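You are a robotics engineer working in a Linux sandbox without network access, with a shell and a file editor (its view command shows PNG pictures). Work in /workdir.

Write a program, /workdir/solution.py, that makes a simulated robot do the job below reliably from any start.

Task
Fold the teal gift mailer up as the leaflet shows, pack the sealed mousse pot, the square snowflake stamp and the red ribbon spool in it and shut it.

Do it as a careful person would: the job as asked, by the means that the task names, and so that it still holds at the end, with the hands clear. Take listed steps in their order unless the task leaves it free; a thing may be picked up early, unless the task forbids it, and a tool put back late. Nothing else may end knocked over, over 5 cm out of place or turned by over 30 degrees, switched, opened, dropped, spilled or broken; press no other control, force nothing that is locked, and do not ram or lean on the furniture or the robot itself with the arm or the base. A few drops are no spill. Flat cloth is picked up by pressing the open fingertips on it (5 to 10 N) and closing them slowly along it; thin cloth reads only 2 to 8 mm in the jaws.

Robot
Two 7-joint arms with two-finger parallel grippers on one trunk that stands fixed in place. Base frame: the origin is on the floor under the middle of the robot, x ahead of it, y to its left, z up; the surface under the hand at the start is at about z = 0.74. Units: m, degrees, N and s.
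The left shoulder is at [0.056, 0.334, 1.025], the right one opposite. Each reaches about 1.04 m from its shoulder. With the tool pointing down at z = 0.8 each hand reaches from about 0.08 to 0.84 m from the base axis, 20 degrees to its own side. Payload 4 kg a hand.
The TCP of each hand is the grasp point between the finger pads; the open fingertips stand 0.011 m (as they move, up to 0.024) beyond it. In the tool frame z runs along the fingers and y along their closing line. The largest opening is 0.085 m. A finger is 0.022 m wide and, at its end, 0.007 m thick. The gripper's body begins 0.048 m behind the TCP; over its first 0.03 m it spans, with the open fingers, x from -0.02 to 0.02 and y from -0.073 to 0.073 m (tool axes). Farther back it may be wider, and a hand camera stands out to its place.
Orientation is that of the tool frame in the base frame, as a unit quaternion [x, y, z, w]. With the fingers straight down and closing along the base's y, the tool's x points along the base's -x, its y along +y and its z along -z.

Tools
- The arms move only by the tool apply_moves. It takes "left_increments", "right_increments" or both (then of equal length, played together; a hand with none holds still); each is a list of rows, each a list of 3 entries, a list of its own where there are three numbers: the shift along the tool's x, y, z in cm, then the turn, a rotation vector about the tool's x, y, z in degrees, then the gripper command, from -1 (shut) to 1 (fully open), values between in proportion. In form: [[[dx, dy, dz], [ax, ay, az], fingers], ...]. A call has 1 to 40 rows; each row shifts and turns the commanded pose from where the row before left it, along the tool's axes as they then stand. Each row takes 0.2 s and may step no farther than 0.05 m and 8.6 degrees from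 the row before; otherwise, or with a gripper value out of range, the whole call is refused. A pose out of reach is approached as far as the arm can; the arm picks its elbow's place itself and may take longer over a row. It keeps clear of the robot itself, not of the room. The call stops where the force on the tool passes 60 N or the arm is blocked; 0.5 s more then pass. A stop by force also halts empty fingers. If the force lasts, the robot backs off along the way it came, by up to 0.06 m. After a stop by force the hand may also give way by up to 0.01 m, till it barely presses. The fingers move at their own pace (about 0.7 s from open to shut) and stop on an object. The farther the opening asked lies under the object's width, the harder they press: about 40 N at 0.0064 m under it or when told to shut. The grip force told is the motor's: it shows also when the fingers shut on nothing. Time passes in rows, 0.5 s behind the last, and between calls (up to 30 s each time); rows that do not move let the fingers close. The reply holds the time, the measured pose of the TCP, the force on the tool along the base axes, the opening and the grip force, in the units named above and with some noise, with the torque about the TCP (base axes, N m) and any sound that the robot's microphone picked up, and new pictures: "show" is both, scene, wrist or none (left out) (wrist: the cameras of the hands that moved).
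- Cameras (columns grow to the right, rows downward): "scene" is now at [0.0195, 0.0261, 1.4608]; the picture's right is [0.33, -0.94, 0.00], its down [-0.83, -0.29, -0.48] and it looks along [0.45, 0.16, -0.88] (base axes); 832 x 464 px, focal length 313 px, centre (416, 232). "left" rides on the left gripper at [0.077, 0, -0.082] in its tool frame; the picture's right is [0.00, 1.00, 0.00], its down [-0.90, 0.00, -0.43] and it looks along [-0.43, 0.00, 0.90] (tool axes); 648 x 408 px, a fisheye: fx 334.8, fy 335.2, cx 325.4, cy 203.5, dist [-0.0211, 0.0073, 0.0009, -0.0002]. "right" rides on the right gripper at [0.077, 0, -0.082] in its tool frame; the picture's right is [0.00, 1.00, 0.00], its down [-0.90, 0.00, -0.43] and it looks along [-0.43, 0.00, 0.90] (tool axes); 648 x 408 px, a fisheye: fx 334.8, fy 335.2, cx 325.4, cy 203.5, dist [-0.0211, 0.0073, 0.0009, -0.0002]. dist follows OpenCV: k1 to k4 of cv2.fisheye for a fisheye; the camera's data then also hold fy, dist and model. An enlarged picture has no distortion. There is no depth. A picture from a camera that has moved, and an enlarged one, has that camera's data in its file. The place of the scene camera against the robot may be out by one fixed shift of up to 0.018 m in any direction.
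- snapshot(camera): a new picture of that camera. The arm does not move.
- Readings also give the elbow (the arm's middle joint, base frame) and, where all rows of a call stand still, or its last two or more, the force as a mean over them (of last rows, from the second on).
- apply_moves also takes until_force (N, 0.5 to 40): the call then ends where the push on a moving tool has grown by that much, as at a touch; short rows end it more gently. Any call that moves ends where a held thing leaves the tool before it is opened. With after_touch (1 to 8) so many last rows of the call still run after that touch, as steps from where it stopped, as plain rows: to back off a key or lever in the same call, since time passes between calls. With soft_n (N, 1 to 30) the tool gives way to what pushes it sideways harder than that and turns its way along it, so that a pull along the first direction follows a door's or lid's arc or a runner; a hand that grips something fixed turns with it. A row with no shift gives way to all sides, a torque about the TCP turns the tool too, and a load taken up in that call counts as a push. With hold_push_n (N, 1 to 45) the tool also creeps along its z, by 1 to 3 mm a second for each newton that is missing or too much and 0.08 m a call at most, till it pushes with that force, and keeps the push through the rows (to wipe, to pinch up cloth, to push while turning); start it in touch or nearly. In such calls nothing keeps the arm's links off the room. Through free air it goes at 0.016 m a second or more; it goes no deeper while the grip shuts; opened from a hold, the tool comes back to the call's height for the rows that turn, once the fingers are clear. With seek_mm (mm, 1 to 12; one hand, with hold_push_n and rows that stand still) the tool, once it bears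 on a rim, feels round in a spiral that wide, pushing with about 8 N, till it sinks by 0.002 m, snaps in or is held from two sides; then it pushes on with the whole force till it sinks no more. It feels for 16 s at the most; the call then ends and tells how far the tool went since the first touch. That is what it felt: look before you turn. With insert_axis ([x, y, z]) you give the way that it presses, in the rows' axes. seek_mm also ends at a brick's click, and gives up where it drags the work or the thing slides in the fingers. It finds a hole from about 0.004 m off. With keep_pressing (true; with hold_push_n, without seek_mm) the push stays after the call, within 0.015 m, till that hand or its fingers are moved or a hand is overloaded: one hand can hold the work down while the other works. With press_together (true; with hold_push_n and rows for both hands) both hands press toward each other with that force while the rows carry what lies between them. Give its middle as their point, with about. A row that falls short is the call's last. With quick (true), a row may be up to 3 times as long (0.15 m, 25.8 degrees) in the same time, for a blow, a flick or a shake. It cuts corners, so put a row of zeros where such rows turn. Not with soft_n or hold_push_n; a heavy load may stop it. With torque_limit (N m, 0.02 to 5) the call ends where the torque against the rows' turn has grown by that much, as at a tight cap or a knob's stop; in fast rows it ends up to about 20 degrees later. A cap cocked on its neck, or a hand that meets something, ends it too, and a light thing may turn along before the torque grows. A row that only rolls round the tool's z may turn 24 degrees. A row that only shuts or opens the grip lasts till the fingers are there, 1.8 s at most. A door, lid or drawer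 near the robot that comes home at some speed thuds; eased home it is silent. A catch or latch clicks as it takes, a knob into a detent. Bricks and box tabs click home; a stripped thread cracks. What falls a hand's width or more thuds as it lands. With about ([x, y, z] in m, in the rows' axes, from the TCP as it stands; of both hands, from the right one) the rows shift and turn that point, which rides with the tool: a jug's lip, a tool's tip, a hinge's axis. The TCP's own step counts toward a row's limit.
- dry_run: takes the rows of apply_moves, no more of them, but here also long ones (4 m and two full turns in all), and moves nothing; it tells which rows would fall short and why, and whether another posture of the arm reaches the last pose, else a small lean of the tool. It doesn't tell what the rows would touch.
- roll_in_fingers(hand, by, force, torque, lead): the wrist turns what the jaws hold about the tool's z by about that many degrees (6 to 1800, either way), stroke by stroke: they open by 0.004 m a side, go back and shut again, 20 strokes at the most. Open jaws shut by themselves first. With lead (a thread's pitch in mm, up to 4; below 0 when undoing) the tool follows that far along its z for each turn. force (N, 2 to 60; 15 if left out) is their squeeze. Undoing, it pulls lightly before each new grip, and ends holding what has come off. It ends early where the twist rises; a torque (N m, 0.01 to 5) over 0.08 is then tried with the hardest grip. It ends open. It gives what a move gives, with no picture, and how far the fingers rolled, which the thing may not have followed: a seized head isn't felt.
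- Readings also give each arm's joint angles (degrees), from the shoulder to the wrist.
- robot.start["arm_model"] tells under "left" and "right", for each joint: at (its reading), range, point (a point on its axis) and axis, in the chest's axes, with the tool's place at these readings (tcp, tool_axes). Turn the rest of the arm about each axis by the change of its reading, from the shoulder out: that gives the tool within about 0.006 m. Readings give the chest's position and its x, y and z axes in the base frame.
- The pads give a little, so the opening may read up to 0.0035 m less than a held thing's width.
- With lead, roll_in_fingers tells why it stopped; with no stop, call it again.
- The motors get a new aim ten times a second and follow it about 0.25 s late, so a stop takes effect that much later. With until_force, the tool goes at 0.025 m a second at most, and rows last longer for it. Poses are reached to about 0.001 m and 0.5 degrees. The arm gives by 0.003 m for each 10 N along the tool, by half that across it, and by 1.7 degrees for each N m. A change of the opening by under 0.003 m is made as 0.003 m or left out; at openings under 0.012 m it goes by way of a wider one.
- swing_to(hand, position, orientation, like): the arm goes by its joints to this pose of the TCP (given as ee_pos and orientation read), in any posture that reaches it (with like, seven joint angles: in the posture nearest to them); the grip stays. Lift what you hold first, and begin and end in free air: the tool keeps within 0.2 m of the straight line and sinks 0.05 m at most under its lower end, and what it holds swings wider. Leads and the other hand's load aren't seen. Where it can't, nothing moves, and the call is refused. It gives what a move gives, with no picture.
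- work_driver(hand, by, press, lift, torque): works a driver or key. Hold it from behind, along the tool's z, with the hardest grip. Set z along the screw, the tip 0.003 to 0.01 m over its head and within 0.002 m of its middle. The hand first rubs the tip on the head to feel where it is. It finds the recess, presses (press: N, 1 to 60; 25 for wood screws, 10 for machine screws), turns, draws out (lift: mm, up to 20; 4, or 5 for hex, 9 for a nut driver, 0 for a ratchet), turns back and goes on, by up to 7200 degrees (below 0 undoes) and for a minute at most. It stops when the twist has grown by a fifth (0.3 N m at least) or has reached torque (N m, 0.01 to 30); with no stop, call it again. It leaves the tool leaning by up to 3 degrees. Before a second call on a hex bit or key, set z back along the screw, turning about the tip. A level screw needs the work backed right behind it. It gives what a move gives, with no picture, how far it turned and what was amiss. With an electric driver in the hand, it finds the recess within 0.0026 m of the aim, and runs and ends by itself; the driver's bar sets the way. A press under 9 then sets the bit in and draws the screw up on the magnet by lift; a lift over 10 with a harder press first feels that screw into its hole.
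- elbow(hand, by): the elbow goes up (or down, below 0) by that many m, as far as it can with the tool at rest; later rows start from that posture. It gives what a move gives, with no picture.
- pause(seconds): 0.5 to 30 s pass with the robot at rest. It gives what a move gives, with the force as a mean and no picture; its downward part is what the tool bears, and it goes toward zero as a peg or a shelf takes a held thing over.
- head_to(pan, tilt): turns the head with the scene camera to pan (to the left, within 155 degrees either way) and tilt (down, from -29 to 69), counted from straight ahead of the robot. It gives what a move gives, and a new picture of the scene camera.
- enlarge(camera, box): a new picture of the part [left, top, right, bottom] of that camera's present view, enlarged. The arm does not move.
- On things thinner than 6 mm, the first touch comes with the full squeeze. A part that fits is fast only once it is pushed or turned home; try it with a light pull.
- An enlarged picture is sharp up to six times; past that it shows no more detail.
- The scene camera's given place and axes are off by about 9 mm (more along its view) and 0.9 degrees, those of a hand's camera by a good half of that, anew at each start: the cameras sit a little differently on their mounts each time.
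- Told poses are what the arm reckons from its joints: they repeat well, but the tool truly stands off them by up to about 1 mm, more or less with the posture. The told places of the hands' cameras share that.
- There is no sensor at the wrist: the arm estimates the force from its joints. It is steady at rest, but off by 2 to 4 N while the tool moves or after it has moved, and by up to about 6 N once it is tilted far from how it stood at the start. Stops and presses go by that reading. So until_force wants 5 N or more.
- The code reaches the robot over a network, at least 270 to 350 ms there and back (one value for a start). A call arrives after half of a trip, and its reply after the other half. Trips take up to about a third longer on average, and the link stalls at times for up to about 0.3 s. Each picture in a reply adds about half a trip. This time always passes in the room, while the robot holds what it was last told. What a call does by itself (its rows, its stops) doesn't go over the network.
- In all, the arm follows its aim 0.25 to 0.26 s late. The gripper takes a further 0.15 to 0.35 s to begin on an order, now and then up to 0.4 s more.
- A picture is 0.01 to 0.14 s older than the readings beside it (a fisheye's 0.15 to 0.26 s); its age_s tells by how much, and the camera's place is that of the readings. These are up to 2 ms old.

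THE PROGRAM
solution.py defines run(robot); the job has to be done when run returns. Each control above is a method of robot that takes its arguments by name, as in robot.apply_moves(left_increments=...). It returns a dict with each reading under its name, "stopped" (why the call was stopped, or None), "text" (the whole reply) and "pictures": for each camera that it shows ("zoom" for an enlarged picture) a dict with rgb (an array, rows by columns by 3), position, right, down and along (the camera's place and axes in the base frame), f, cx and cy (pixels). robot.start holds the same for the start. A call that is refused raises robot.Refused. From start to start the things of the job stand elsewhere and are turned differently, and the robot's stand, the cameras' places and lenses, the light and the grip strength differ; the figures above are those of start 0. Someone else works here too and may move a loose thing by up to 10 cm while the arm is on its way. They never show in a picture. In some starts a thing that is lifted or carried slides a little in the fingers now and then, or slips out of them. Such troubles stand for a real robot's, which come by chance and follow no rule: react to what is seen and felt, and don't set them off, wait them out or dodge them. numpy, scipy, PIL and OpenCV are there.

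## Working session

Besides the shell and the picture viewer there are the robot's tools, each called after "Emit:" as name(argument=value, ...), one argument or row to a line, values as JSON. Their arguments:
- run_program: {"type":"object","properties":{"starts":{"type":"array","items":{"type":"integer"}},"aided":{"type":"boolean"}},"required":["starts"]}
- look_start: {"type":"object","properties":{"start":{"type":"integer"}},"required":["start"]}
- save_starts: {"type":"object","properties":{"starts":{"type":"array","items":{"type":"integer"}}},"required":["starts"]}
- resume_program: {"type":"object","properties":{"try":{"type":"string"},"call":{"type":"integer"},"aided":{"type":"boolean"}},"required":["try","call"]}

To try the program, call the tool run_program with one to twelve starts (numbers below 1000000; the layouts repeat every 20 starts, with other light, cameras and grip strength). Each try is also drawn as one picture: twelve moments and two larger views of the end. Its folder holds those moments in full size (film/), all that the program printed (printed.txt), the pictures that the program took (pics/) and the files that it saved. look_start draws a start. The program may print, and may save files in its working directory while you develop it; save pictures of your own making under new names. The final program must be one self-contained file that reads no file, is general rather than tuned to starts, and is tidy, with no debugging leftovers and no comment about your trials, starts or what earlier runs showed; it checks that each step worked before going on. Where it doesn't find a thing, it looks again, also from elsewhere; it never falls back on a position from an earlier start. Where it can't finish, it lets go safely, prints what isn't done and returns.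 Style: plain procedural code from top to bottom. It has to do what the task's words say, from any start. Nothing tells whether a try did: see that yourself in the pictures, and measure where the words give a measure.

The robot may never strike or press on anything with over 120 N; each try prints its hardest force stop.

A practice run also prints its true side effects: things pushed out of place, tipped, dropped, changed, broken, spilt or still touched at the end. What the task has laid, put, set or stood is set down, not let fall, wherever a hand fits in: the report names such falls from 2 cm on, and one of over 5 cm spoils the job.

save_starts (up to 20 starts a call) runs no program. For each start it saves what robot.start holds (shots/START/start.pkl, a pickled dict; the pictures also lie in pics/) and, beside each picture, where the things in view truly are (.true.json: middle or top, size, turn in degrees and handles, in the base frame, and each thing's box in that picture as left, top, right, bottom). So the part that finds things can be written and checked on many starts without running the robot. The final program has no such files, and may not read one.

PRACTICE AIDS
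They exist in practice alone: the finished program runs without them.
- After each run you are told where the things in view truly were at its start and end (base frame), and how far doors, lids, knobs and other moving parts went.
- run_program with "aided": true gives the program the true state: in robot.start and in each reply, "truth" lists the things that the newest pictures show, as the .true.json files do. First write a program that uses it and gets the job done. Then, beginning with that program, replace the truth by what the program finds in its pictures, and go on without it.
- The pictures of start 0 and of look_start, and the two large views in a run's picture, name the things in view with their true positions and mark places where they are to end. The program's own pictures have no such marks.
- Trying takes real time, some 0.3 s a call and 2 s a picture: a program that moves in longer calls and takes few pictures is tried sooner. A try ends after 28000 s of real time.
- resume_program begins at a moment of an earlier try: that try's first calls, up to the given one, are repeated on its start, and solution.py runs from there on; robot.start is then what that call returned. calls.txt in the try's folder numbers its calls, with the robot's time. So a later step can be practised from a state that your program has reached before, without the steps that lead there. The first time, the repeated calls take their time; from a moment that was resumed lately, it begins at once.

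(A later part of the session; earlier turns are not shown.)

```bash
    look({"back": 80, "lid": 0, "front": box["front"]})


# ---------------------------------------------------------------- ears

def steadying(side):
    """The way of a shut hand down to the base between the long walls, and its pose on the base."""
    hold = pressing(side * 24, 0, ry(side * 17) @ ALONG)
    return [parked(side), Pose(hold.tip + (0, -15, 90), ry(side * 17) @ rx(5) @ ALONG, 0), moved(hold, z=12)], hold


def fold_ears(side, effort):
    way, hold = steadying(-side)
    ears = {wall: f"{SIDE[side]} {name} ear" for wall, name in ((1, "back"), (-1, "front"))}
    ears = {wall: ear for wall, ear in ears.items() if box[ear] < EAR_IN}
    most = 160 + 6 * effort

    def push(wall, angle):
        lean = np.interp(angle, (60, 130), (45, 35)) if wall > 0 else 20
        axes = ry(side * lean) @ rx(np.interp(angle, (30, 130), (-8, 14) if wall > 0 else (8, -4))) @ ALONG
        return behind(ears[wall], side * 130, wall * np.interp(angle, (0, 90, 150), (80, 74, 80)), axes,
                      {ears[wall]: angle})

    for number, wall in enumerate(ears):
        start = push(wall, -20)
        near = moved(start, x=side * 50, z=20)
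        if number == 0:
            approach({side: [parked(side), near], -side: way})
        else:
            move({side: [moved(present(side), x=side * 30), near]}, step=30)
        move({side: start, -side: moved(hold, z=-8)}, step=8)
        move({side: [push(wall, angle) for angle in (*range(0, most, 15), most)]}, step=12)
        wait(5)
        move({side: [*(push(wall, angle) for angle in range(most - 15, 60, -15)),
                     moved(push(wall, 60), x=side * 25, z=15)]}, step=15)
    move({side: parked(side), -side: way[::-1]})
    look({"back": box["back"] - 4, "front": box["front"] - 4, **dict.fromkeys(ears.values(), 92)})


def stand_walls():
    """Folding the ears leaves the long walls leaning out; push them upright again."""
    def push_back(angle):
        return behind("right wing", 102, 186, ry(25) @ rx(-5) @ ALONG, {"back": angle})

    def push_front(angle):
        return behind("front", 50, -101, ry(20) @ rx(10) @ ALONG, {"front": angle})

    way, hold = steadying(-1)
    back, front = min(box["back"], 72) - 12, min(box["front"], 70) - 15
    approach({1: [moved(push_back(back), 100, -60), moved(push_back(back), 90), push_back(back)], -1: way})
    move({-1: moved(hold, z=-10)}, step=8)
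    move({1: [push_back(angle) for angle in (70, 80, 90, 100)]}, step=15)
    move({1: [push_back(85), push_back(70), moved(push_back(70), 90)]}, step=30)
    move({1: [parked(1), moved(push_front(front), 40, -10, 60), push_front(front)]})
    move({1: [push_front(angle) for angle in (70, 80, 90, 98)]}, step=8)
    move({1: [push_front(85), push_front(65), moved(push_front(65), 40, -10, 70)]}, step=20)
    move({1: parked(1), -1: way[::-1]})
    look({"back": 80, "front": 80})


# ---------------------------------------------------------------- side walls

def under_flap(side, angle):
    """The shut fingers under the end of a side flap that is raised by angle."""
    def radial(a):
        return vec(side * cos(a), 0, sin(a))

    axes = ry(side * 40) @ ALONG
    contact = vec(side * 93.2, 0, 0) + 122 * radial(angle) - 20 * radial(max(angle, 50))
    return Pose(contact + 13 * radial(-40) + 7 * axes[:, 2], axes, 0)


def rolling(side, outer, roll, lean, reach, gap=None):
    """One finger tip on the inner wall, reach from its crease; without gap, the other on the outer wall."""
    name = SIDE[side]
    turn, shift = panel_frames({**box, f"{name} outer": outer, f"{name} top": roll / 2,
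                                f"{name} inner": roll / 2})[f"{name} inner"]
    axes, out, normal = ry(side * lean) @ ALONG, vec(side * cos(lean), 0, -sin(lean)), -turn[:, 2]
    tip = turn @ (side * (158 + reach), 0, 0) + shift
    tip += normal * max((y * out + up * axes[:, 2]) @ normal for y, up in [(0, 0), *TIP_PROFILE])
    if gap is None:
        gap = (94.7 - side * tip[0] + 37.5 * max(0, -sin(lean))) / cos(lean)
    return Pose(tip + out * gap / 2, axes, gap)


def press_tabs(side):
    """Pinch the double wall and press its top with the palm; tells whether the tabs clicked."""
    def astride(z, gap):
        return Pose(vec(side * 89.8, 37, z), rx(48) @ ALONG, gap)

    told = move({side: opened(present(side), 13.5)})
    told += move({side: [Pose(vec(side * 89.8, 0, 24), ALONG, 13.5), astride(27, 13.5)]}, step=5, turn=5)
    for z in (27, 21, 15, 12, 9, 6, 3):
        told += move({side: astride(z, 8.5)}, step=3)
        if "click" in told:
            break
    move({side: astride(26, 8.5)}, step=5)
    return "click" in told


def fold_side(side, effort):
    """Raise a side flap over the ears, roll its inner wall into the box and press its tabs home."""
    outer, top, inner = (f"{SIDE[side]} {part}" for part in ("outer", "top", "inner"))
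    front, raised, rolled = box["front"], box[outer], box[top] + box[inner]
    grip, hold = at_front(-side, front, 30), at_front(-side, 90, 0)
    flat = raised < 35
    if flat:
        start = moved(under_flap(side, 15), x=side * 22)
    else:
        start = rolling(side, raised - 8, rolled - 12, 35, 40, 57)
    approach({-side: [parked(-side), backed(grip, 110), backed(grip, 50)],
              side: [parked(side), moved(start, z=100), moved(start, z=40)]})
    move({-side: grip, side: start}, step=15)
    move({-side: opened(grip, 0)})
    if flat:    # tip the whole mailer, so that the flap leaves the table
        tipped = turned(at_front(-side, front - 5, 0), ry(-side * 4.5), hold.tip)
        move({-side: moved(tipped, z=15 + 3 * effort)}, step=6)
        move({side: under_flap(side, 15)}, step=10)
    move({-side: moved(hold, z=-3)}, step=6)
    if flat:
        move({side: [under_flap(side, angle) for angle in range(20, 80, 10)]}, step=12)
        move({side: rolling(side, 65, 8, 35, 44, 57)}, step=10)
    move({side: [rolling(side, angle, max(roll, min(rolled, 90)), 35, np.interp(roll, (30, 90), (44, 36)), 57)
                 for angle, roll in ((80, 12), *((91, roll) for roll in range(15, 91, 15)))]}, step=10)
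    told = ""
    # From 150 degrees on the inner finger slides upward, which lifts the tabs over the base.
    for roll, lean, reach in ((105, 27, 37), (120, 15, 40), (135, 0, 45), (150, -8, 47), (160, -5, 45),
                              (170, 0, 43), (180, 2, 42)):
        told += move({side: rolling(side, 90, roll, lean, reach)}, step=3, turn=2)
    if "click" not in told:
        press_tabs(side)
    loose = opened(present(side), 30)
    move({side: loose, -side: opened(hold, 30)})
    move({side: [moved(backed(loose, 30), z=50), parked(side, 30)],
          -side: [backed(hold, 70), parked(-side, 30)]}, step=30)
    ears = [f"{SIDE[side]} {wall} ear" for wall in ("front", "back")]
    box.update(dict.fromkeys(ears, 90))
    look({outer: 90, top: 90, inner: 90, "front": 89, "back": 89})
EOF
cat > p6_pack.py <<'EOF'


# ---------------------------------------------------------------- packing

# name: (place in the box, lean of the hand toward the robot, its tilt to the side)
SEATS = {POT: ((0, 24), 18, 0), STAMP: ((-46, -17), 0, 10), SPOOL: ((46, -16), 0, -10)}


def packed(name):
    return name in items and np.all(np.abs(to_box(items[name][0])[:2] - SEATS[name][0]) < 15)


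def pack(name):
    (x, y), lean, tilt = SEATS[name]
    width = SIZES[name][0]
    middle, turn = items[name]

    def grasp(z, gap):
        spin = wrapped(turn - box["yaw"], 90) if name == STAMP else 0
        return Pose(vec(*to_box(middle)[:2], 11 + z), rz(spin) @ rx(lean) @ ALONG, gap)

    move({1: [parked(1), grasp(110, OPEN), grasp(60, OPEN)]})
    seen = find_item(photo(1), name, middle, 130)
    if seen:
        middle, turn = seen
    move({1: grasp(40, width + 22)})
    move({1: grasp(0, width + 22)}, step=15)
    move({1: grasp(0, width - 3)})
    wait(0.5)
    seat = Pose(vec(x, y, 13 + width / 2 * abs(sin(tilt))), ry(tilt) @ rx(lean) @ ALONG, width - 3)
    move({1: [grasp(85, width - 3), moved(seat, y=-10, z=85), moved(seat, z=55)]}, step=30, holding=True)
    move({1: moved(seat, z=8)}, step=15, holding=True)
    move({1: seat}, step=3)
    move({1: opened(seat, width + 8)})
    move({1: [opened(pose, width + 8) for pose in (moved(seat, z=40), moved(seat, y=-10, z=100))]}, step=20)
    move({1: opened(present(1), OPEN)})
    seen = find_item(photo(1), name, to_base((x, y, 0)), 130)
    if seen:
        items[name] = seen
    move({1: parked(1, OPEN)})
    look()


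# ---------------------------------------------------------------- the lid

def fold_tuck(most):
    """Fold the tuck flap while the left hand holds the lid."""
    def push(angle):
        axes = ry(33) @ rx(np.interp(angle, (30, 150), (-8, 12))) @ ALONG
        return behind("tuck", -5, 224 + np.interp(angle, (0, 90, 150), (32, 36, 32)), axes, {"tuck": angle})

    grip = turned(Pose(vec(-64, 56.5, 103), ry(-65) @ ACROSS[-1], 30), rx(box["back"] - 90), vec(0, 56.5, CARD / 2))
    start = push(-25)
    approach({-1: [backed(grip, 130), backed(grip, 90)], 1: [moved(start, 150, -10, 60), moved(start, z=40)]})
    move({-1: grip, 1: start}, step=15)
    move({-1: opened(grip, 0)})
    move({1: [push(angle) for angle in (0, 20, 40, *range(60, most, 15), most)]}, step=12)
    wait(7)
    move({1: [*(push(angle) for angle in range(most - 15, 65, -15)), push(65), moved(push(65), 0, -20, 30)]}, step=15)
    move({-1: grip})
    move({-1: backed(grip, 130), 1: moved(push(65), 150, -40, 50)})
    look({"tuck": 80, "lid": 0})


def fold_wing(side, effort):
    """Fold a wing of the lid while the other hand holds the front wall."""
    wing, most = f"{SIDE[side]} wing", 178 + 6 * effort

    def push(angle):
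        axes = rz(side * np.interp(angle, (30, 150), (10, -14))) @ ry(side * 68) @ ACROSS[side]
        return behind(wing, side * (82 + np.interp(angle, (0, 90, 150), (31, 34, 31))), 178, axes, {wing: angle})

    start, grip = push(-25), backed(at_front(-side, 89, 20), 8)
    approach({side: [moved(start, side * 70, -10, 40), moved(start, side * 35, 0, 10)],
              -side: [parked(-side), backed(grip, 62)]})
    move({side: start, -side: grip}, step=15)
    move({-side: opened(grip, 0)})
    move({-side: moved(opened(grip, 0), z=-3)})
    move({side: [push(angle) for angle in (0, 20, 40, *range(60, most, 15), most)]}, step=12)
    wait(5)
    move({side: [*(push(angle) for angle in range(150, 59, -15)), moved(push(60), side * 50, 0, 20)]}, step=15)
    move({-side: grip})
    move({-side: [backed(grip, 62), parked(-side, 20)], side: moved(push(60), side * 90, 0, 60)})
    look({wing: 91})


def astride_lid(angle, reach, gap, lean=0):
    """The rear finger tip on the lid, reach from its crease; the other finger is before the tuck flap."""
    turn, shift = panel_frames({**box, "back": 90.5, "lid": angle})["lid"]
    return Pose(turn @ (0, 114.6 + reach, 0) + shift - rx(lean) @ (0, gap / 2, 0), rx(lean) @ ACROSS[-1], gap)


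def shut_lid(effort):
    """Bring the lid forward, squeeze the tuck flap in behind the front wall and press the lid down."""
    def stop(gap):
        return touching((0, -57.75 - gap, 22), (0, -1, 0), rz(-30) @ ry(58) @ ALONG)

    def forward(angle):
        return astride_lid(angle, np.interp(angle, (0, 30, 55), (80, 74, 60)), 80)

    first = min(box["lid"], 50) - 5
    approach({-1: [moved(forward(first), -100, -10, 80), moved(forward(first), z=60)],
              1: [parked(1), moved(stop(20), 70, 0, 90), moved(stop(15), 20, 0, 20)]})
    move({-1: forward(first), 1: [stop(8), stop(0)]}, step=8)
    move({-1: [forward(angle) for angle in np.linspace(first, 55, 8)]}, step=8)
    move({1: [moved(stop(15), 20), moved(stop(20), 130, 20, 60)]})
    narrow = 48.5 - effort
    for gap in (70, 60, narrow):
        move({-1: astride_lid(55, 60, gap)})
    move({-1: [astride_lid(angle, 60, narrow, angle - 55) for angle in (58, 61, 64, 67, 70)]}, step=5)
    for gap in (62, 72, 84):
        move({-1: astride_lid(70, 60, gap, 15)})
    move({-1: [astride_lid(angle, 60, 84, 15) for angle in (75, 80, 85, 90, 96)]}, step=4)
    wait(3)
    move({-1: astride_lid(80, 60, 84, 15)}, step=6)
    move({-1: moved(astride_lid(80, 60, 84, 15), z=90), 1: parked(1)})
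    look({"lid": 90, "tuck": 90})
EOF
cat > p7_run.py <<'EOF'


# ---------------------------------------------------------------- the job

EAR_IN = 86


def until(done, action, what, tries=4):
    """Repeat a step, with more effort each time, until the pictures show it done."""
    for effort in range(tries):
        if done():
            return
        try:
            action(effort)
        except Interrupted as reason:
            print(f"{what}: {reason}")
            raise Unfinished(what)
    if not done():
        raise Unfinished(what)


def walled(side):
    name = SIDE[side]
    return box[f"{name} outer"] > 84 and box[f"{name} top"] + box[f"{name} inner"] > 165


def do_job():
    goal = work_place(survey())
    until(lambda: not off_place(goal, 12, 4), lambda _: drag_blank(goal), "turning the blank", tries=7)
    calibrate()
    until(lambda: box["front"] > 70, raise_front, "the front wall")
    until(lambda: box["back"] > 68, raise_back, "the back wall")
    goal["x"] = max(goal["x"], 520)
    until(lambda: not off_place(goal, 10, 4), lambda _: shift_box(goal), "placing the mailer")
    for side in SIDES:
        until(lambda: min(box[f"{SIDE[side]} front ear"], box[f"{SIDE[side]} back ear"]) >= EAR_IN,
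              lambda effort: fold_ears(side, effort), "the ears")
    if min(box["front"], box["back"]) < 76:
        stand_walls()
    for side in SIDES:
        until(lambda: walled(side), lambda effort: fold_side(side, effort), "the side walls")
    for name in SIZES:
        until(lambda: packed(name), lambda _: pack(name), f"packing the {name}")
    until(lambda: box["tuck"] > 72, lambda effort: fold_tuck(146 + 10 * effort), "the tuck flap")
    for side in SIDES:
        until(lambda: box[f"{SIDE[side]} wing"] > 86, lambda effort: fold_wing(side, effort), "the wings")
    until(lambda: box["lid"] > 86, shut_lid, "shutting the lid")


def run(the_robot):
    global robot
    robot = the_robot
    readings.update(robot.start)
    for side in SIDES:
        aims[side], gaps[side] = measured(side), float(reading(side, "gripper_width")) * 1000
    try:
        do_job()
    except (Unfinished, Interrupted) as reason:
        print(f"Not done: {reason}")
EOF
cat > dbg.py <<'EOF'


# ======== dev only
import pickle, sys, os, inspect
np.set_printoptions(precision=1, suppress=True, linewidth=200)
TRUTH = {}; LOG = []; NCALL = [0]
CHEAT = True
TN = {"front wall": "front", "back wall": "back", "tuck flap": "tuck", "lid": "lid"}
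for _n in SIDE.values(): TN.update({f"{_n} front ear": f"{_n} front ear", f"{_n} back ear": f"{_n} back ear", f"{_n} outer wall": f"{_n} outer", f"{_n} wall top": f"{_n} top", f"{_n} inner wall": f"{_n} inner", f"{_n} lid wing": f"{_n} wing"})
ITN = {POT: "sealed mousse pot", STAMP: "square snowflake stamp", SPOOL: "red ribbon spool"}
def ab(n): return {"front": "F", "back": "B", "tuck": "T"}.get(n) or (n[0].upper() + "".join(w[0] for w in n.split()[1:]) if " " in n else n)
def note(r):
    for t in r.get("truth") or []: TRUTH[t["name"].replace("teal gift mailer ", "")] = dict(t, at=r.get("t", readings.get("t")))
_call = call
def call(tool, **k):
    NCALL[0] += 1; r = _call(tool, **k); note(r)
    if tool == "apply_moves":
        if r["stopped"]: print("  !stop", NCALL[0], r["stopped"][:90])
        for l in r["text"].splitlines():
            if "heard" in l or "short" in l: print("  ", NCALL[0], l[:150])
    if TRACE and tool in ("apply_moves", "pause") and any(f.function in TRACE for f in inspect.stack()[:8]): trace(k)
    return r
TRACE = (); WAS = {}
def true_state():
    m = TRUTH["teal gift mailer"]; c = np.array(m["centre"][:2]) * 1000; R = rz(m["yaw"])[:2, :2]
    A, b = [[1, 0, 0], [0, 1, 0], [0, 0, 100]], [0, 0, 0]
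    for n, l in {"front wall": (0, -56.5), "back wall": (0, 56.5), "left outer wall": (-93.2, 0), "right outer wall": (93.2, 0)}.items():
        if n in TRUTH and TRUTH[n]["at"] == m["at"]:
            v = R @ l; A += [[1, 0, -v[1]], [0, 1, v[0]]]; b += list(np.array(TRUTH[n]["pivot"][:2]) * 1000 - c - v)
    d = np.linalg.lstsq(np.array(A, float), np.array(b), rcond=None)[0]
    s = dict(x=c[0] + d[0], y=c[1] + d[1], yaw=m["yaw"] + np.degrees(d[2]))
    s.update({TN[n]: t["now"] for n, t in TRUTH.items() if n in TN and t["at"] >= readings["t"] - 1.5})
    return s
def changes():
    s = true_state(); out = [f"{ab(k)}={v:.0f}" for k, v in s.items() if abs(v - WAS.get(k, 0)) > 1.6]
    WAS.update({k: v for k, v in s.items() if abs(v - WAS.get(k, 0)) > 1.6}); return " ".join(out)
def trace(k):
    out = f"  {NCALL[0]}"
    for s in SIDES:
        if f"{SIDE[s]}_increments" in k:
            p, R = measured(s); w = float(reading(s, "gripper_width")) * 1000
            out += f" {SIDE[s][0]}{to_box(p + R[:, 2] * beyond_tcp(w)).round()} F{(reading(s, 'force') @ rz(box['yaw'])).round()} w{w:.1f}/{float(reading(s, 'grip_force')):.0f}".replace(". ", " ").replace(".]", "]")
    print(re.sub(" +", " ", out), "|", changes() if TRUTH else "")
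def packv(v): return {k: (cv2.imencode(".png", v["raw"])[1] if k == "raw" else v[k]) for k in ("raw", "side", "position", "right", "down", "along", "f", "fy", "cx", "cy", "dist")}
_view_of = view_of
SHOT = []
def view_of(side, picture):
    v = _view_of(side, picture); SHOT.append(packv(dict(v, raw=picture["rgb"]))); return v
def log(kind, **k):
    LOG.append(dict(kind=kind, call=NCALL[0], t=readings["t"], views=list(SHOT), box=dict(box), mounts=dict(mounts), room=dict(room), items=dict(items), truth=true_state() if TRUTH else None,
                    titems={n: TRUTH.get(t) for n, t in ITN.items()}, aims=dict(aims), gaps=dict(gaps), q={s: reading(s, "joint angles") for s in SIDES}, **k)); SHOT.clear()
def errs():
    if not TRUTH: return " ".join(f"{ab(k)}={v:.0f}" for k, v in box.items() if abs(v) > 3)
    s = true_state()
    return changes() + f" err[{box['x'] - s['x']:.1f} {box['y'] - s['y']:.1f} {wrapped(box['yaw'] - s['yaw']):.1f}] " + " ".join(f"{ab(k)}{box[k] - v:+.0f}" for k, v in s.items() if k in FOLDS and abs(box[k] - v) > 3.5)
def stage(): return next((f.function for f in inspect.stack()[2:] if f.function not in ("look", "<lambda>", "approach", "locate")), "")
_locate = locate
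def locate(views, changed=()):
    prior = dict(box); ok = _locate(views, changed)
    print(f"[{NCALL[0]} t{readings['t']:.0f}] {stage()} {'' if ok else 'FAILED'}", errs())
    if CHEAT and TRUTH:
        s = true_state(); est = dict(box); box.update(prior); box.update(s); ok = True
    log("look", prior=prior, changed=list(changed), stage=stage()); return ok
_approach = approach
def approach(ways, *a, **k):
    try: return _approach(ways, *a, **k)
    finally: log("approach", stage=stage())
_find_blank = find_blank
def find_blank(views):
    s, q = _find_blank(views); keep = dict(box); box.update(s); print(f"[{NCALL[0]} t{readings['t']:.0f}] blank {q:.2f}", errs()); log("blank"); box.update(keep); return s, q
_calibrate = calibrate
def calibrate():
    _calibrate(); print("calibrated", errs(), mounts[1], mounts[-1]); log("calibrate")
_find_item = find_item
def find_item(view, name, around, radius):
    r = _find_item(view, name, around, radius)
    if radius < 300:
        t = TRUTH.get(ITN[name])
        print("  ", name[:5], r and (r[0] - np.array(t["centre"]) * 1000 if t else r[0])[:2], r and t and name == STAMP and wrapped(r[1] - t["yaw"], 90) or "", t and (to_box(np.array(t["centre"]) * 1000), t["tilt"])); log("item", name=name, around=around)
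        if CHEAT and t: return np.array(t["centre"]) * 1000, t["yaw"]
    return r
_work_place = work_place
def work_place(c):
    g = _work_place(c); print("edge", room["edge"], "goal", g["x"], g["y"], {k[:5]: v[0][:2] for k, v in items.items()}); return g
_run = run
def run(r):
    note(r.start); readings.update(r.start)
    try: _run(r)
    finally: pickle.dump(LOG, open("log.pkl", "wb"))
EOF
cat > b.sh <<'EOF'
# sh b.sh [extra files]  -> dev build ; sh b.sh final -> clean build
cd /workdir/src
if [ "$1" = final ]; then cat p[0-7]_*.py > ../solution.py; else cat p[0-7]_*.py dbg.py "$@" > ../solution.py; fi
EOF
cat > fake.py <<'EOF'
"""kinematic stand-in: python3 fake.py x y yaw [gx gy]; checks IK, hand-hand and hand-card clearances"""
import sys, glob, traceback, numpy as np
sys.path.insert(0, "/workdir/dev"); import geo, kin
from scipy.spatial.transform import Rotation as Rot
G = {}
for f in sorted(glob.glob("/workdir/src/p[0-7]_*.py")): exec(compile(open(f).read(), f, "exec"), G)
A = [float(v) for v in sys.argv[1:] if v[0] != "@"]; OPT = [v[1:] for v in sys.argv[1:] if v[0] == "@"]; box = G["box"]
GN = {n: (n if " " not in n else n[0].upper() + {"front ear": "fear", "back ear": "bear"}.get(n.split(" ", 1)[1], n.split(" ", 1)[1])) for n in G["FOLDS"]}
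BUSY = dict(drag_blank="base outer top inner", shift_box="front", raise_front="front base fear", raise_back="back lid wing tuck bear base outer top inner", fold_ears="fear bear base", stand_walls="front wing base", fold_side="front outer top inner fear bear", pack="", fold_tuck="tuck lid wing", fold_wing="wing front", shut_lid="lid tuck wing front")
class Fake:
    class Refused(Exception): pass
    def __init__(s):
        s.t = 0; s.n = 0; s.q = dict(left=np.array([-42.2, 27.1, -71.6, 89.4, 25.9, 82.3, 148.9]), right=np.array([-1.0, 34.0, -40.3, 77.1, 21.7, 76.7, 140.7]))
        s.p = {h: kin.fk(h, s.q[h]) for h in s.q}; s.w = dict(left=0.0853, right=0.0853); s.start = s.reply(); s.worst = {}
    def reply(s):
        r = dict(t=s.t, stopped=None, text="", pictures={})
        for h in s.q: r.update({h + "_ee_pos": list(s.p[h][0]), h + "_orientation": Rot.from_matrix(s.p[h][1]).as_quat(), h + "_force": np.zeros(3), h + "_gripper_width": s.w[h], h + "_grip_force": 10, h + "_elbow": kin.fk(h, s.q[h], True)[2][3], h + "_joint angles": s.q[h].round()})
        return r
    def pause(s, seconds): s.n += 1; s.t += seconds; return s.reply()
    def swing_to(s, hand, position, orientation, like):
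        s.p[hand] = (np.array(position), Rot.from_quat(orientation).as_matrix()); s.q[hand], e = kin.ik(hand, *s.p[hand], like); return s.reply()
    def apply_moves(s, **k):
        s.n += 1; B = geo.Rz(box["yaw"]); c = np.array([box["x"], box["y"], 740]); bad = {}
        fr = [f for f in traceback.extract_stack() if f.filename.startswith("/workdir/src/p") and f.name not in ("move", "call", "approach", "<lambda>")][-1]
        ang = {GN[n]: box[n] for n in GN}; skip = [n for n in geo.PAN if any(n.endswith(b) for b in BUSY.get(fr.name, "").split())]
        rows = {h: k[h + "_increments"] for h in s.q if h + "_increments" in k}; N = len(next(iter(rows.values())))
        for i in range(N):
            for h, rr in rows.items():
                d, a, g = rr[i]; p, R = s.p[h]; assert np.linalg.norm(d) <= 5 and np.linalg.norm(a) <= 8.6 and -1 <= g <= 1
                s.p[h] = (p + R @ np.array(d) / 100, R @ Rot.from_rotvec(np.radians(a)).as_matrix())
                s.w[h] += np.clip((g + 1) / 2 * 0.0853 - s.w[h], -0.024, 0.024) * (i > 0 or N == 1)
                s.q[h], e = kin.ik(h, *s.p[h], s.q[h], 10); P = kin.fk(h, s.q[h], True)[2]
                wr = np.linalg.norm(P[5] - P[1]) * 1000
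                if e > 2e-3: bad[h + " IK"] = (i, round(e * 1000), s.q[h].round().tolist())
                elif not 255 < wr < 725: bad[h + " reach"] = (i, round(wr))
            if "ik" in OPT: continue
            Q = {h: (B.T @ (s.p[h][0] * 1000 + s.p[h][1][:, 2] * G["beyond_tcp"](s.w[h] * 1000) - c), B.T @ s.p[h][1], s.w[h] * 1000) for h in s.q}
            for h in rows:
                if Q[h][0][2] > 260 or fr.name == "drag_blank": continue
                for kk, v in geo.clear(ang, *Q[h], lim=3, skip=skip).items():
                    if kk.startswith(("pad", "fol")) and kk.endswith("table"): continue
                    if v < bad.get(h + " " + kk, (0, 99))[1]: bad[h + " " + kk] = (i, v)
            if np.linalg.norm(Q["left"][0] - Q["right"][0]) < 300:
                d = geo.between(Q["left"], Q["right"])
                if d < bad.get("hands", (0, 15))[1]: bad["hands"] = (i, d)
        for h, rr in rows.items(): s.w[h] = (rr[-1][2] + 1) / 2 * 0.0853
        s.t += N * 0.2 + 0.9
        if bad: print(f"!! {fr.name}:{fr.lineno} ({N} rows): {bad}")
        return s.reply()
def survey():
    _ = G["find_blank"]; G["find_blank"] = lambda v: (dict(box, x=A[0], y=A[1], yaw=A[2]), 1); r = _survey(); G["find_blank"] = lambda v: (dict(box), 1); return r
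_survey = G["survey"]; gx, gy = A[3:5] or (450, 140); G["room"]["edge"] = gx - 170
G["items"].update({G["POT"]: (np.array([gx - 80, gy - 300, 752.]), 0), G["STAMP"]: (np.array([gx, gy - 310, 752.]), 30), G["SPOOL"]: (np.array([gx + 130, gy - 290, 752.]), 0)})
G.update(survey=survey, photo=lambda s: None, map_room=lambda v: None, note_items=lambda v: None, locate=lambda *a: True, fit_edges=lambda v, s, *a, **k: (dict(s), 1), approach=lambda w: G["move"](w),
         work_place=lambda c: dict(box, x=gx, y=gy, yaw=-90), find_item=lambda v, n, a, r: (a, G["items"][n][1]))
rob = Fake(); G["run"](rob); print("calls", rob.n, "time", round(rob.t))
EOF
sed -i 's/^if __name__ == "__main__":/if False:/' ../dev/geo.py; time python3 fake.py 424 186 -78
```

```text
!! drag_blank:49 (10 rows): {'left IK': (4, 6, [-61.0, 27.0, -64.0, 88.0, 24.0, 80.0, 175.0])}
!! raise_front:114 (7 rows): {'hands': (6, 11.6)}
!! raise_front:115 (16 rows): {'hands': (14, 2.2)}
!! raise_front:116 (4 rows): {'hands': (0, 13.2)}
!! fold_ears:179 (11 rows): {'left IK': (9, 4, [-44.0, 87.0, -78.0, 60.0, 35.0, 81.0, 175.0])}
!! fold_side:280 (4 rows): {'hands': (3, 14.4)}
!! press_tabs:242 (1 rows): {'right padP/Rfear': (0, 3.0), 'right padP/Rbear': (0, 3.0)}
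!! press_tabs:245 (1 rows): {'right padP/Rbear': (0, 1.1), 'right knuckle/Rfear': (0, 2.8)}
!! press_tabs:245 (2 rows): {'right padP/Rbear': (0, 1.1), 'right knuckle/Rfear': (1, 2.7)}
!! press_tabs:245 (2 rows): {'right padP/Rbear': (0, 1.1), 'right knuckle/Rfear': (0, 2.7), 'right body/Rfear': (1, 1.8)}
!! press_tabs:245 (1 rows): {'right padP/base': (0, 1.3), 'right padP/Rbear': (0, 1.1), 'right padM/base': (0, 1.5), 'right padM/Router': (0, 1.3), 'right fol/Rbear': (0, 2.7), 'right knuckle/Rfear': (0, 2.7), 'right knuckle/Rbear': (0, 2.8), 'right body/Rfear': (0, -0.7)}
!! press_tabs:245 (1 rows): {'right padP/base': (0, -0.8), 'right padP/Rbear': (0, 1.1), 'right padM/base': (0, 0.8), 'right padM/Router': (0, -0.8), 'right fol/Rbear': (0, 2.7), 'right knuckle/Rfear': (0, 2.7), 'right knuckle/Rbear': (0, 2.7), 'right body/Rfear': (0, -0.7)}
!! press_tabs:245 (1 rows): {'right padP/base': (0, -1.1), 'right padP/Rbear': (0, 1.1), 'right padM/base': (0, 0.8), 'right padM/Router': (0, -1.1), 'right fol/base': (0, 0.0), 'right fol/Rbear': (0, 2.8), 'right fol/Router': (0, 0.0), 'right knuckle/Rfear': (0, 2.7), 'right knuckle/Rbear': (0, 2.7), 'right body/Rfear': (0, -1.0)}
!! press_tabs:245 (1 rows): {'right padP/base': (0, -1.2), 'right padP/Rbear': (0, 1.1), 'right padM/base': (0, 0.8), 'right padM/Router': (0, -1.2), 'right fol/base': (0, -1.0), 'right fol/Rbear': (0, 2.8), 'right fol/Router': (0, -1.0), 'right knuckle/Rfear': (0, 2.7), 'right knuckle/Rbear': (0, 2.7), 'right body/Rfear': (0, -1.1), 'right cam/table': (0, 1.8)}
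!! press_tabs:248 (5 rows): {'right padP/base': (0, -1.1), 'right padP/Rbear': (0, 1.1), 'right padM/base': (0, 0.8), 'right padM/Router': (0, -1.1), 'right fol/base': (0, 1.6), 'right fol/Rbear': (1, 2.7), 'right fol/Router': (0, 1.6), 'right knuckle/Rfear': (0, 2.7), 'right knuckle/Rbear': (0, 2.7), 'right body/Rfear': (0, -0.8)}
!! fold_side:274 (17 rows): {'left body/Lwing': (16, 1.6)}
!! fold_side:280 (5 rows): {'left body/Lwing': (4, 1.5)}
!! fold_side:280 (6 rows): {'left body/Lwing': (0, 1.5), 'left body/lid': (5, 3.0)}
!! fold_side:280 (8 rows): {'left body/lid': (6, 1.6), 'left body/Lwing': (0, 1.6), 'left body/tuck': (3, 2.2)}
!! fold_side:280 (4 rows): {'left body/lid': (3, 1.4), 'left body/tuck': (0, 2.2), 'left body/Lwing': (2, 1.5), 'hands': (3, 14.5)}
!! fold_side:280 (2 rows): {'left body/lid': (0, 1.4), 'left body/tuck': (0, 2.2), 'left body/Lwing': (0, 1.5)}
!! fold_side:280 (3 rows): {'left body/lid': (0, 1.4), 'left body/tuck': (0, 2.2), 'left body/Lwing': (0, 1.4)}
!! fold_side:280 (2 rows): {'left body/lid': (0, 1.4), 'left body/tuck': (0, 2.3), 'left body/Lwing': (0, 1.4)}
!! press_tabs:242 (1 rows): {'left body/lid': (0, 1.4), 'left body/tuck': (0, 2.6), 'left body/Lwing': (0, 1.4)}
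!! press_tabs:243 (12 rows): {'left body/lid': (0, 1.5), 'left body/tuck': (0, 2.2), 'left body/Lwing': (0, 1.5)}
!! press_tabs:245 (1 rows): {'left padP/Lbear': (0, 3.0), 'left padM/Lbear': (0, 1.1), 'left knuckle/Lfear': (0, 2.8)}
!! press_tabs:245 (2 rows): {'left padP/Lbear': (0, 3.0), 'left padM/Lbear': (0, 1.1), 'left fol/Lfear': (1, 2.7), 'left knuckle/Lfear': (1, 2.7)}
!! press_tabs:245 (2 rows): {'left padP/Lbear': (0, 3.0), 'left padM/Lbear': (0, 1.1), 'left fol/Lfear': (0, 2.7), 'left knuckle/Lfear': (0, 2.7)}
!! press_tabs:245 (1 rows): {'left padP/base': (0, 1.5), 'left padP/Lbear': (0, 3.0), 'left padP/Louter': (0, 1.3), 'left padM/base': (0, 1.3), 'left padM/Lbear': (0, 1.1), 'left fol/Lfear': (0, 2.7), 'left fol/Lbear': (0, 2.7), 'left knuckle/Lfear': (0, 2.7), 'left knuckle/Lbear': (0, 2.7), 'left body/Lfear': (0, 1.3)}
!! press_tabs:245 (1 rows): {'left padP/base': (0, 0.8), 'left padP/Lbear': (0, 3.0), 'left padP/Louter': (0, -0.8), 'left padM/base': (0, -0.8), 'left padM/Lbear': (0, 1.1), 'left fol/Lfear': (0, 2.7), 'left fol/Lbear': (0, 2.7), 'left knuckle/Lfear': (0, 2.7), 'left knuckle/Lbear': (0, 2.7), 'left body/front': (0, 2.8), 'left body/Lfear': (0, -1.0)}
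!! press_tabs:245 (1 rows): {'left padP/base': (0, 0.8), 'left padP/Lbear': (0, 3.0), 'left padP/Louter': (0, -1.1), 'left padM/base': (0, -1.1), 'left padM/Lbear': (0, 1.1), 'left fol/base': (0, 0.0), 'left fol/Lfear': (0, 2.7), 'left fol/Lbear': (0, 2.7), 'left fol/Louter': (0, 0.0), 'left knuckle/Lfear': (0, 2.7), 'left knuckle/Lbear': (0, 2.7), 'left body/front': (0, 1.3), 'left body/Lfear': (0, -1.1)}
!! press_tabs:245 (1 rows): {'left padP/base': (0, 0.8), 'left padP/Lbear': (0, 3.0), 'left padP/Louter': (0, -1.2), 'left padM/base': (0, -1.2), 'left padM/Lbear': (0, 1.1), 'left fol/base': (0, -1.0), 'left fol/Lfear': (0, 2.7), 'left fol/Lbear': (0, 2.7), 'left fol/Louter': (0, -1.0), 'left knuckle/front': (0, 0.8), 'left knuckle/Lfear': (0, 2.7), 'left knuckle/Lbear': (0, 2.7), 'left body/front': (0, -0.9), 'left body/Lfear': (0, -1.2), 'left cam/table': (0, 1.8)}
!! press_tabs:248 (5 rows): {'left padP/base': (0, 0.8), 'left padP/Lbear': (0, 3.0), 'left padP/Louter': (0, -1.1), 'left padM/base': (0, -1.1), 'left padM/Lbear': (0, 1.1), 'left fol/base': (0, 1.6), 'left fol/Lfear': (0, 2.7), 'left fol/Lbear': (0, 2.7), 'left fol/Louter': (0, 1.6), 'left knuckle/Lfear': (0, 2.7), 'left knuckle/Lbear': (0, 2.7), 'left body/front': (0, 1.7), 'left body/Lfear': (0, -1.0)}
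!! fold_side:285 (15 rows): {'left reach': (2, 253)}
!! pack:34 (1 rows): {'right fol/Rinner': (0, 2.0)}
!! pack:35 (6 rows): {'right fol/Rinner': (0, 2.0)}
!! fold_wing:79 (16 rows): {'right fol/lid': (15, 0.9)}
!! fold_wing:74 (23 rows): {'left IK': (7, 3, [-13.0, 63.0, 25.0, 50.0, 120.0, -117.0, -24.0])}
!! fold_wing:79 (16 rows): {'left fol/lid': (15, 0.9)}
calls 226 time 544
real	1m24.051s
user	1m23.451s
sys	0m0.540s
```

```bash
cd /workdir; ls; ls src; wc -l src/*.py
```

```text
__pycache__
dev
pics
runs
shots
solution.py
src
start0
b.sh
dbg.py
fake.py
p0_model.py
p1_motion.py
p2_vision.py
p3_see.py
p4_look.py
p5_fold.py
p6_pack.py
p7_run.py
t_flat.py
t_items.py
t_map.py
t_outline.py
   89 src/dbg.py
   56 src/fake.py
  137 src/p0_model.py
  149 src/p1_motion.py
  140 src/p2_vision.py
  138 src/p3_see.py
  103 src/p4_look.py
  289 src/p5_fold.py
  117 src/p6_pack.py
   59 src/p7_run.py
   14 src/t_flat.py
   20 src/t_items.py
   16 src/t_map.py
   22 src/t_outline.py
 1349 total
```

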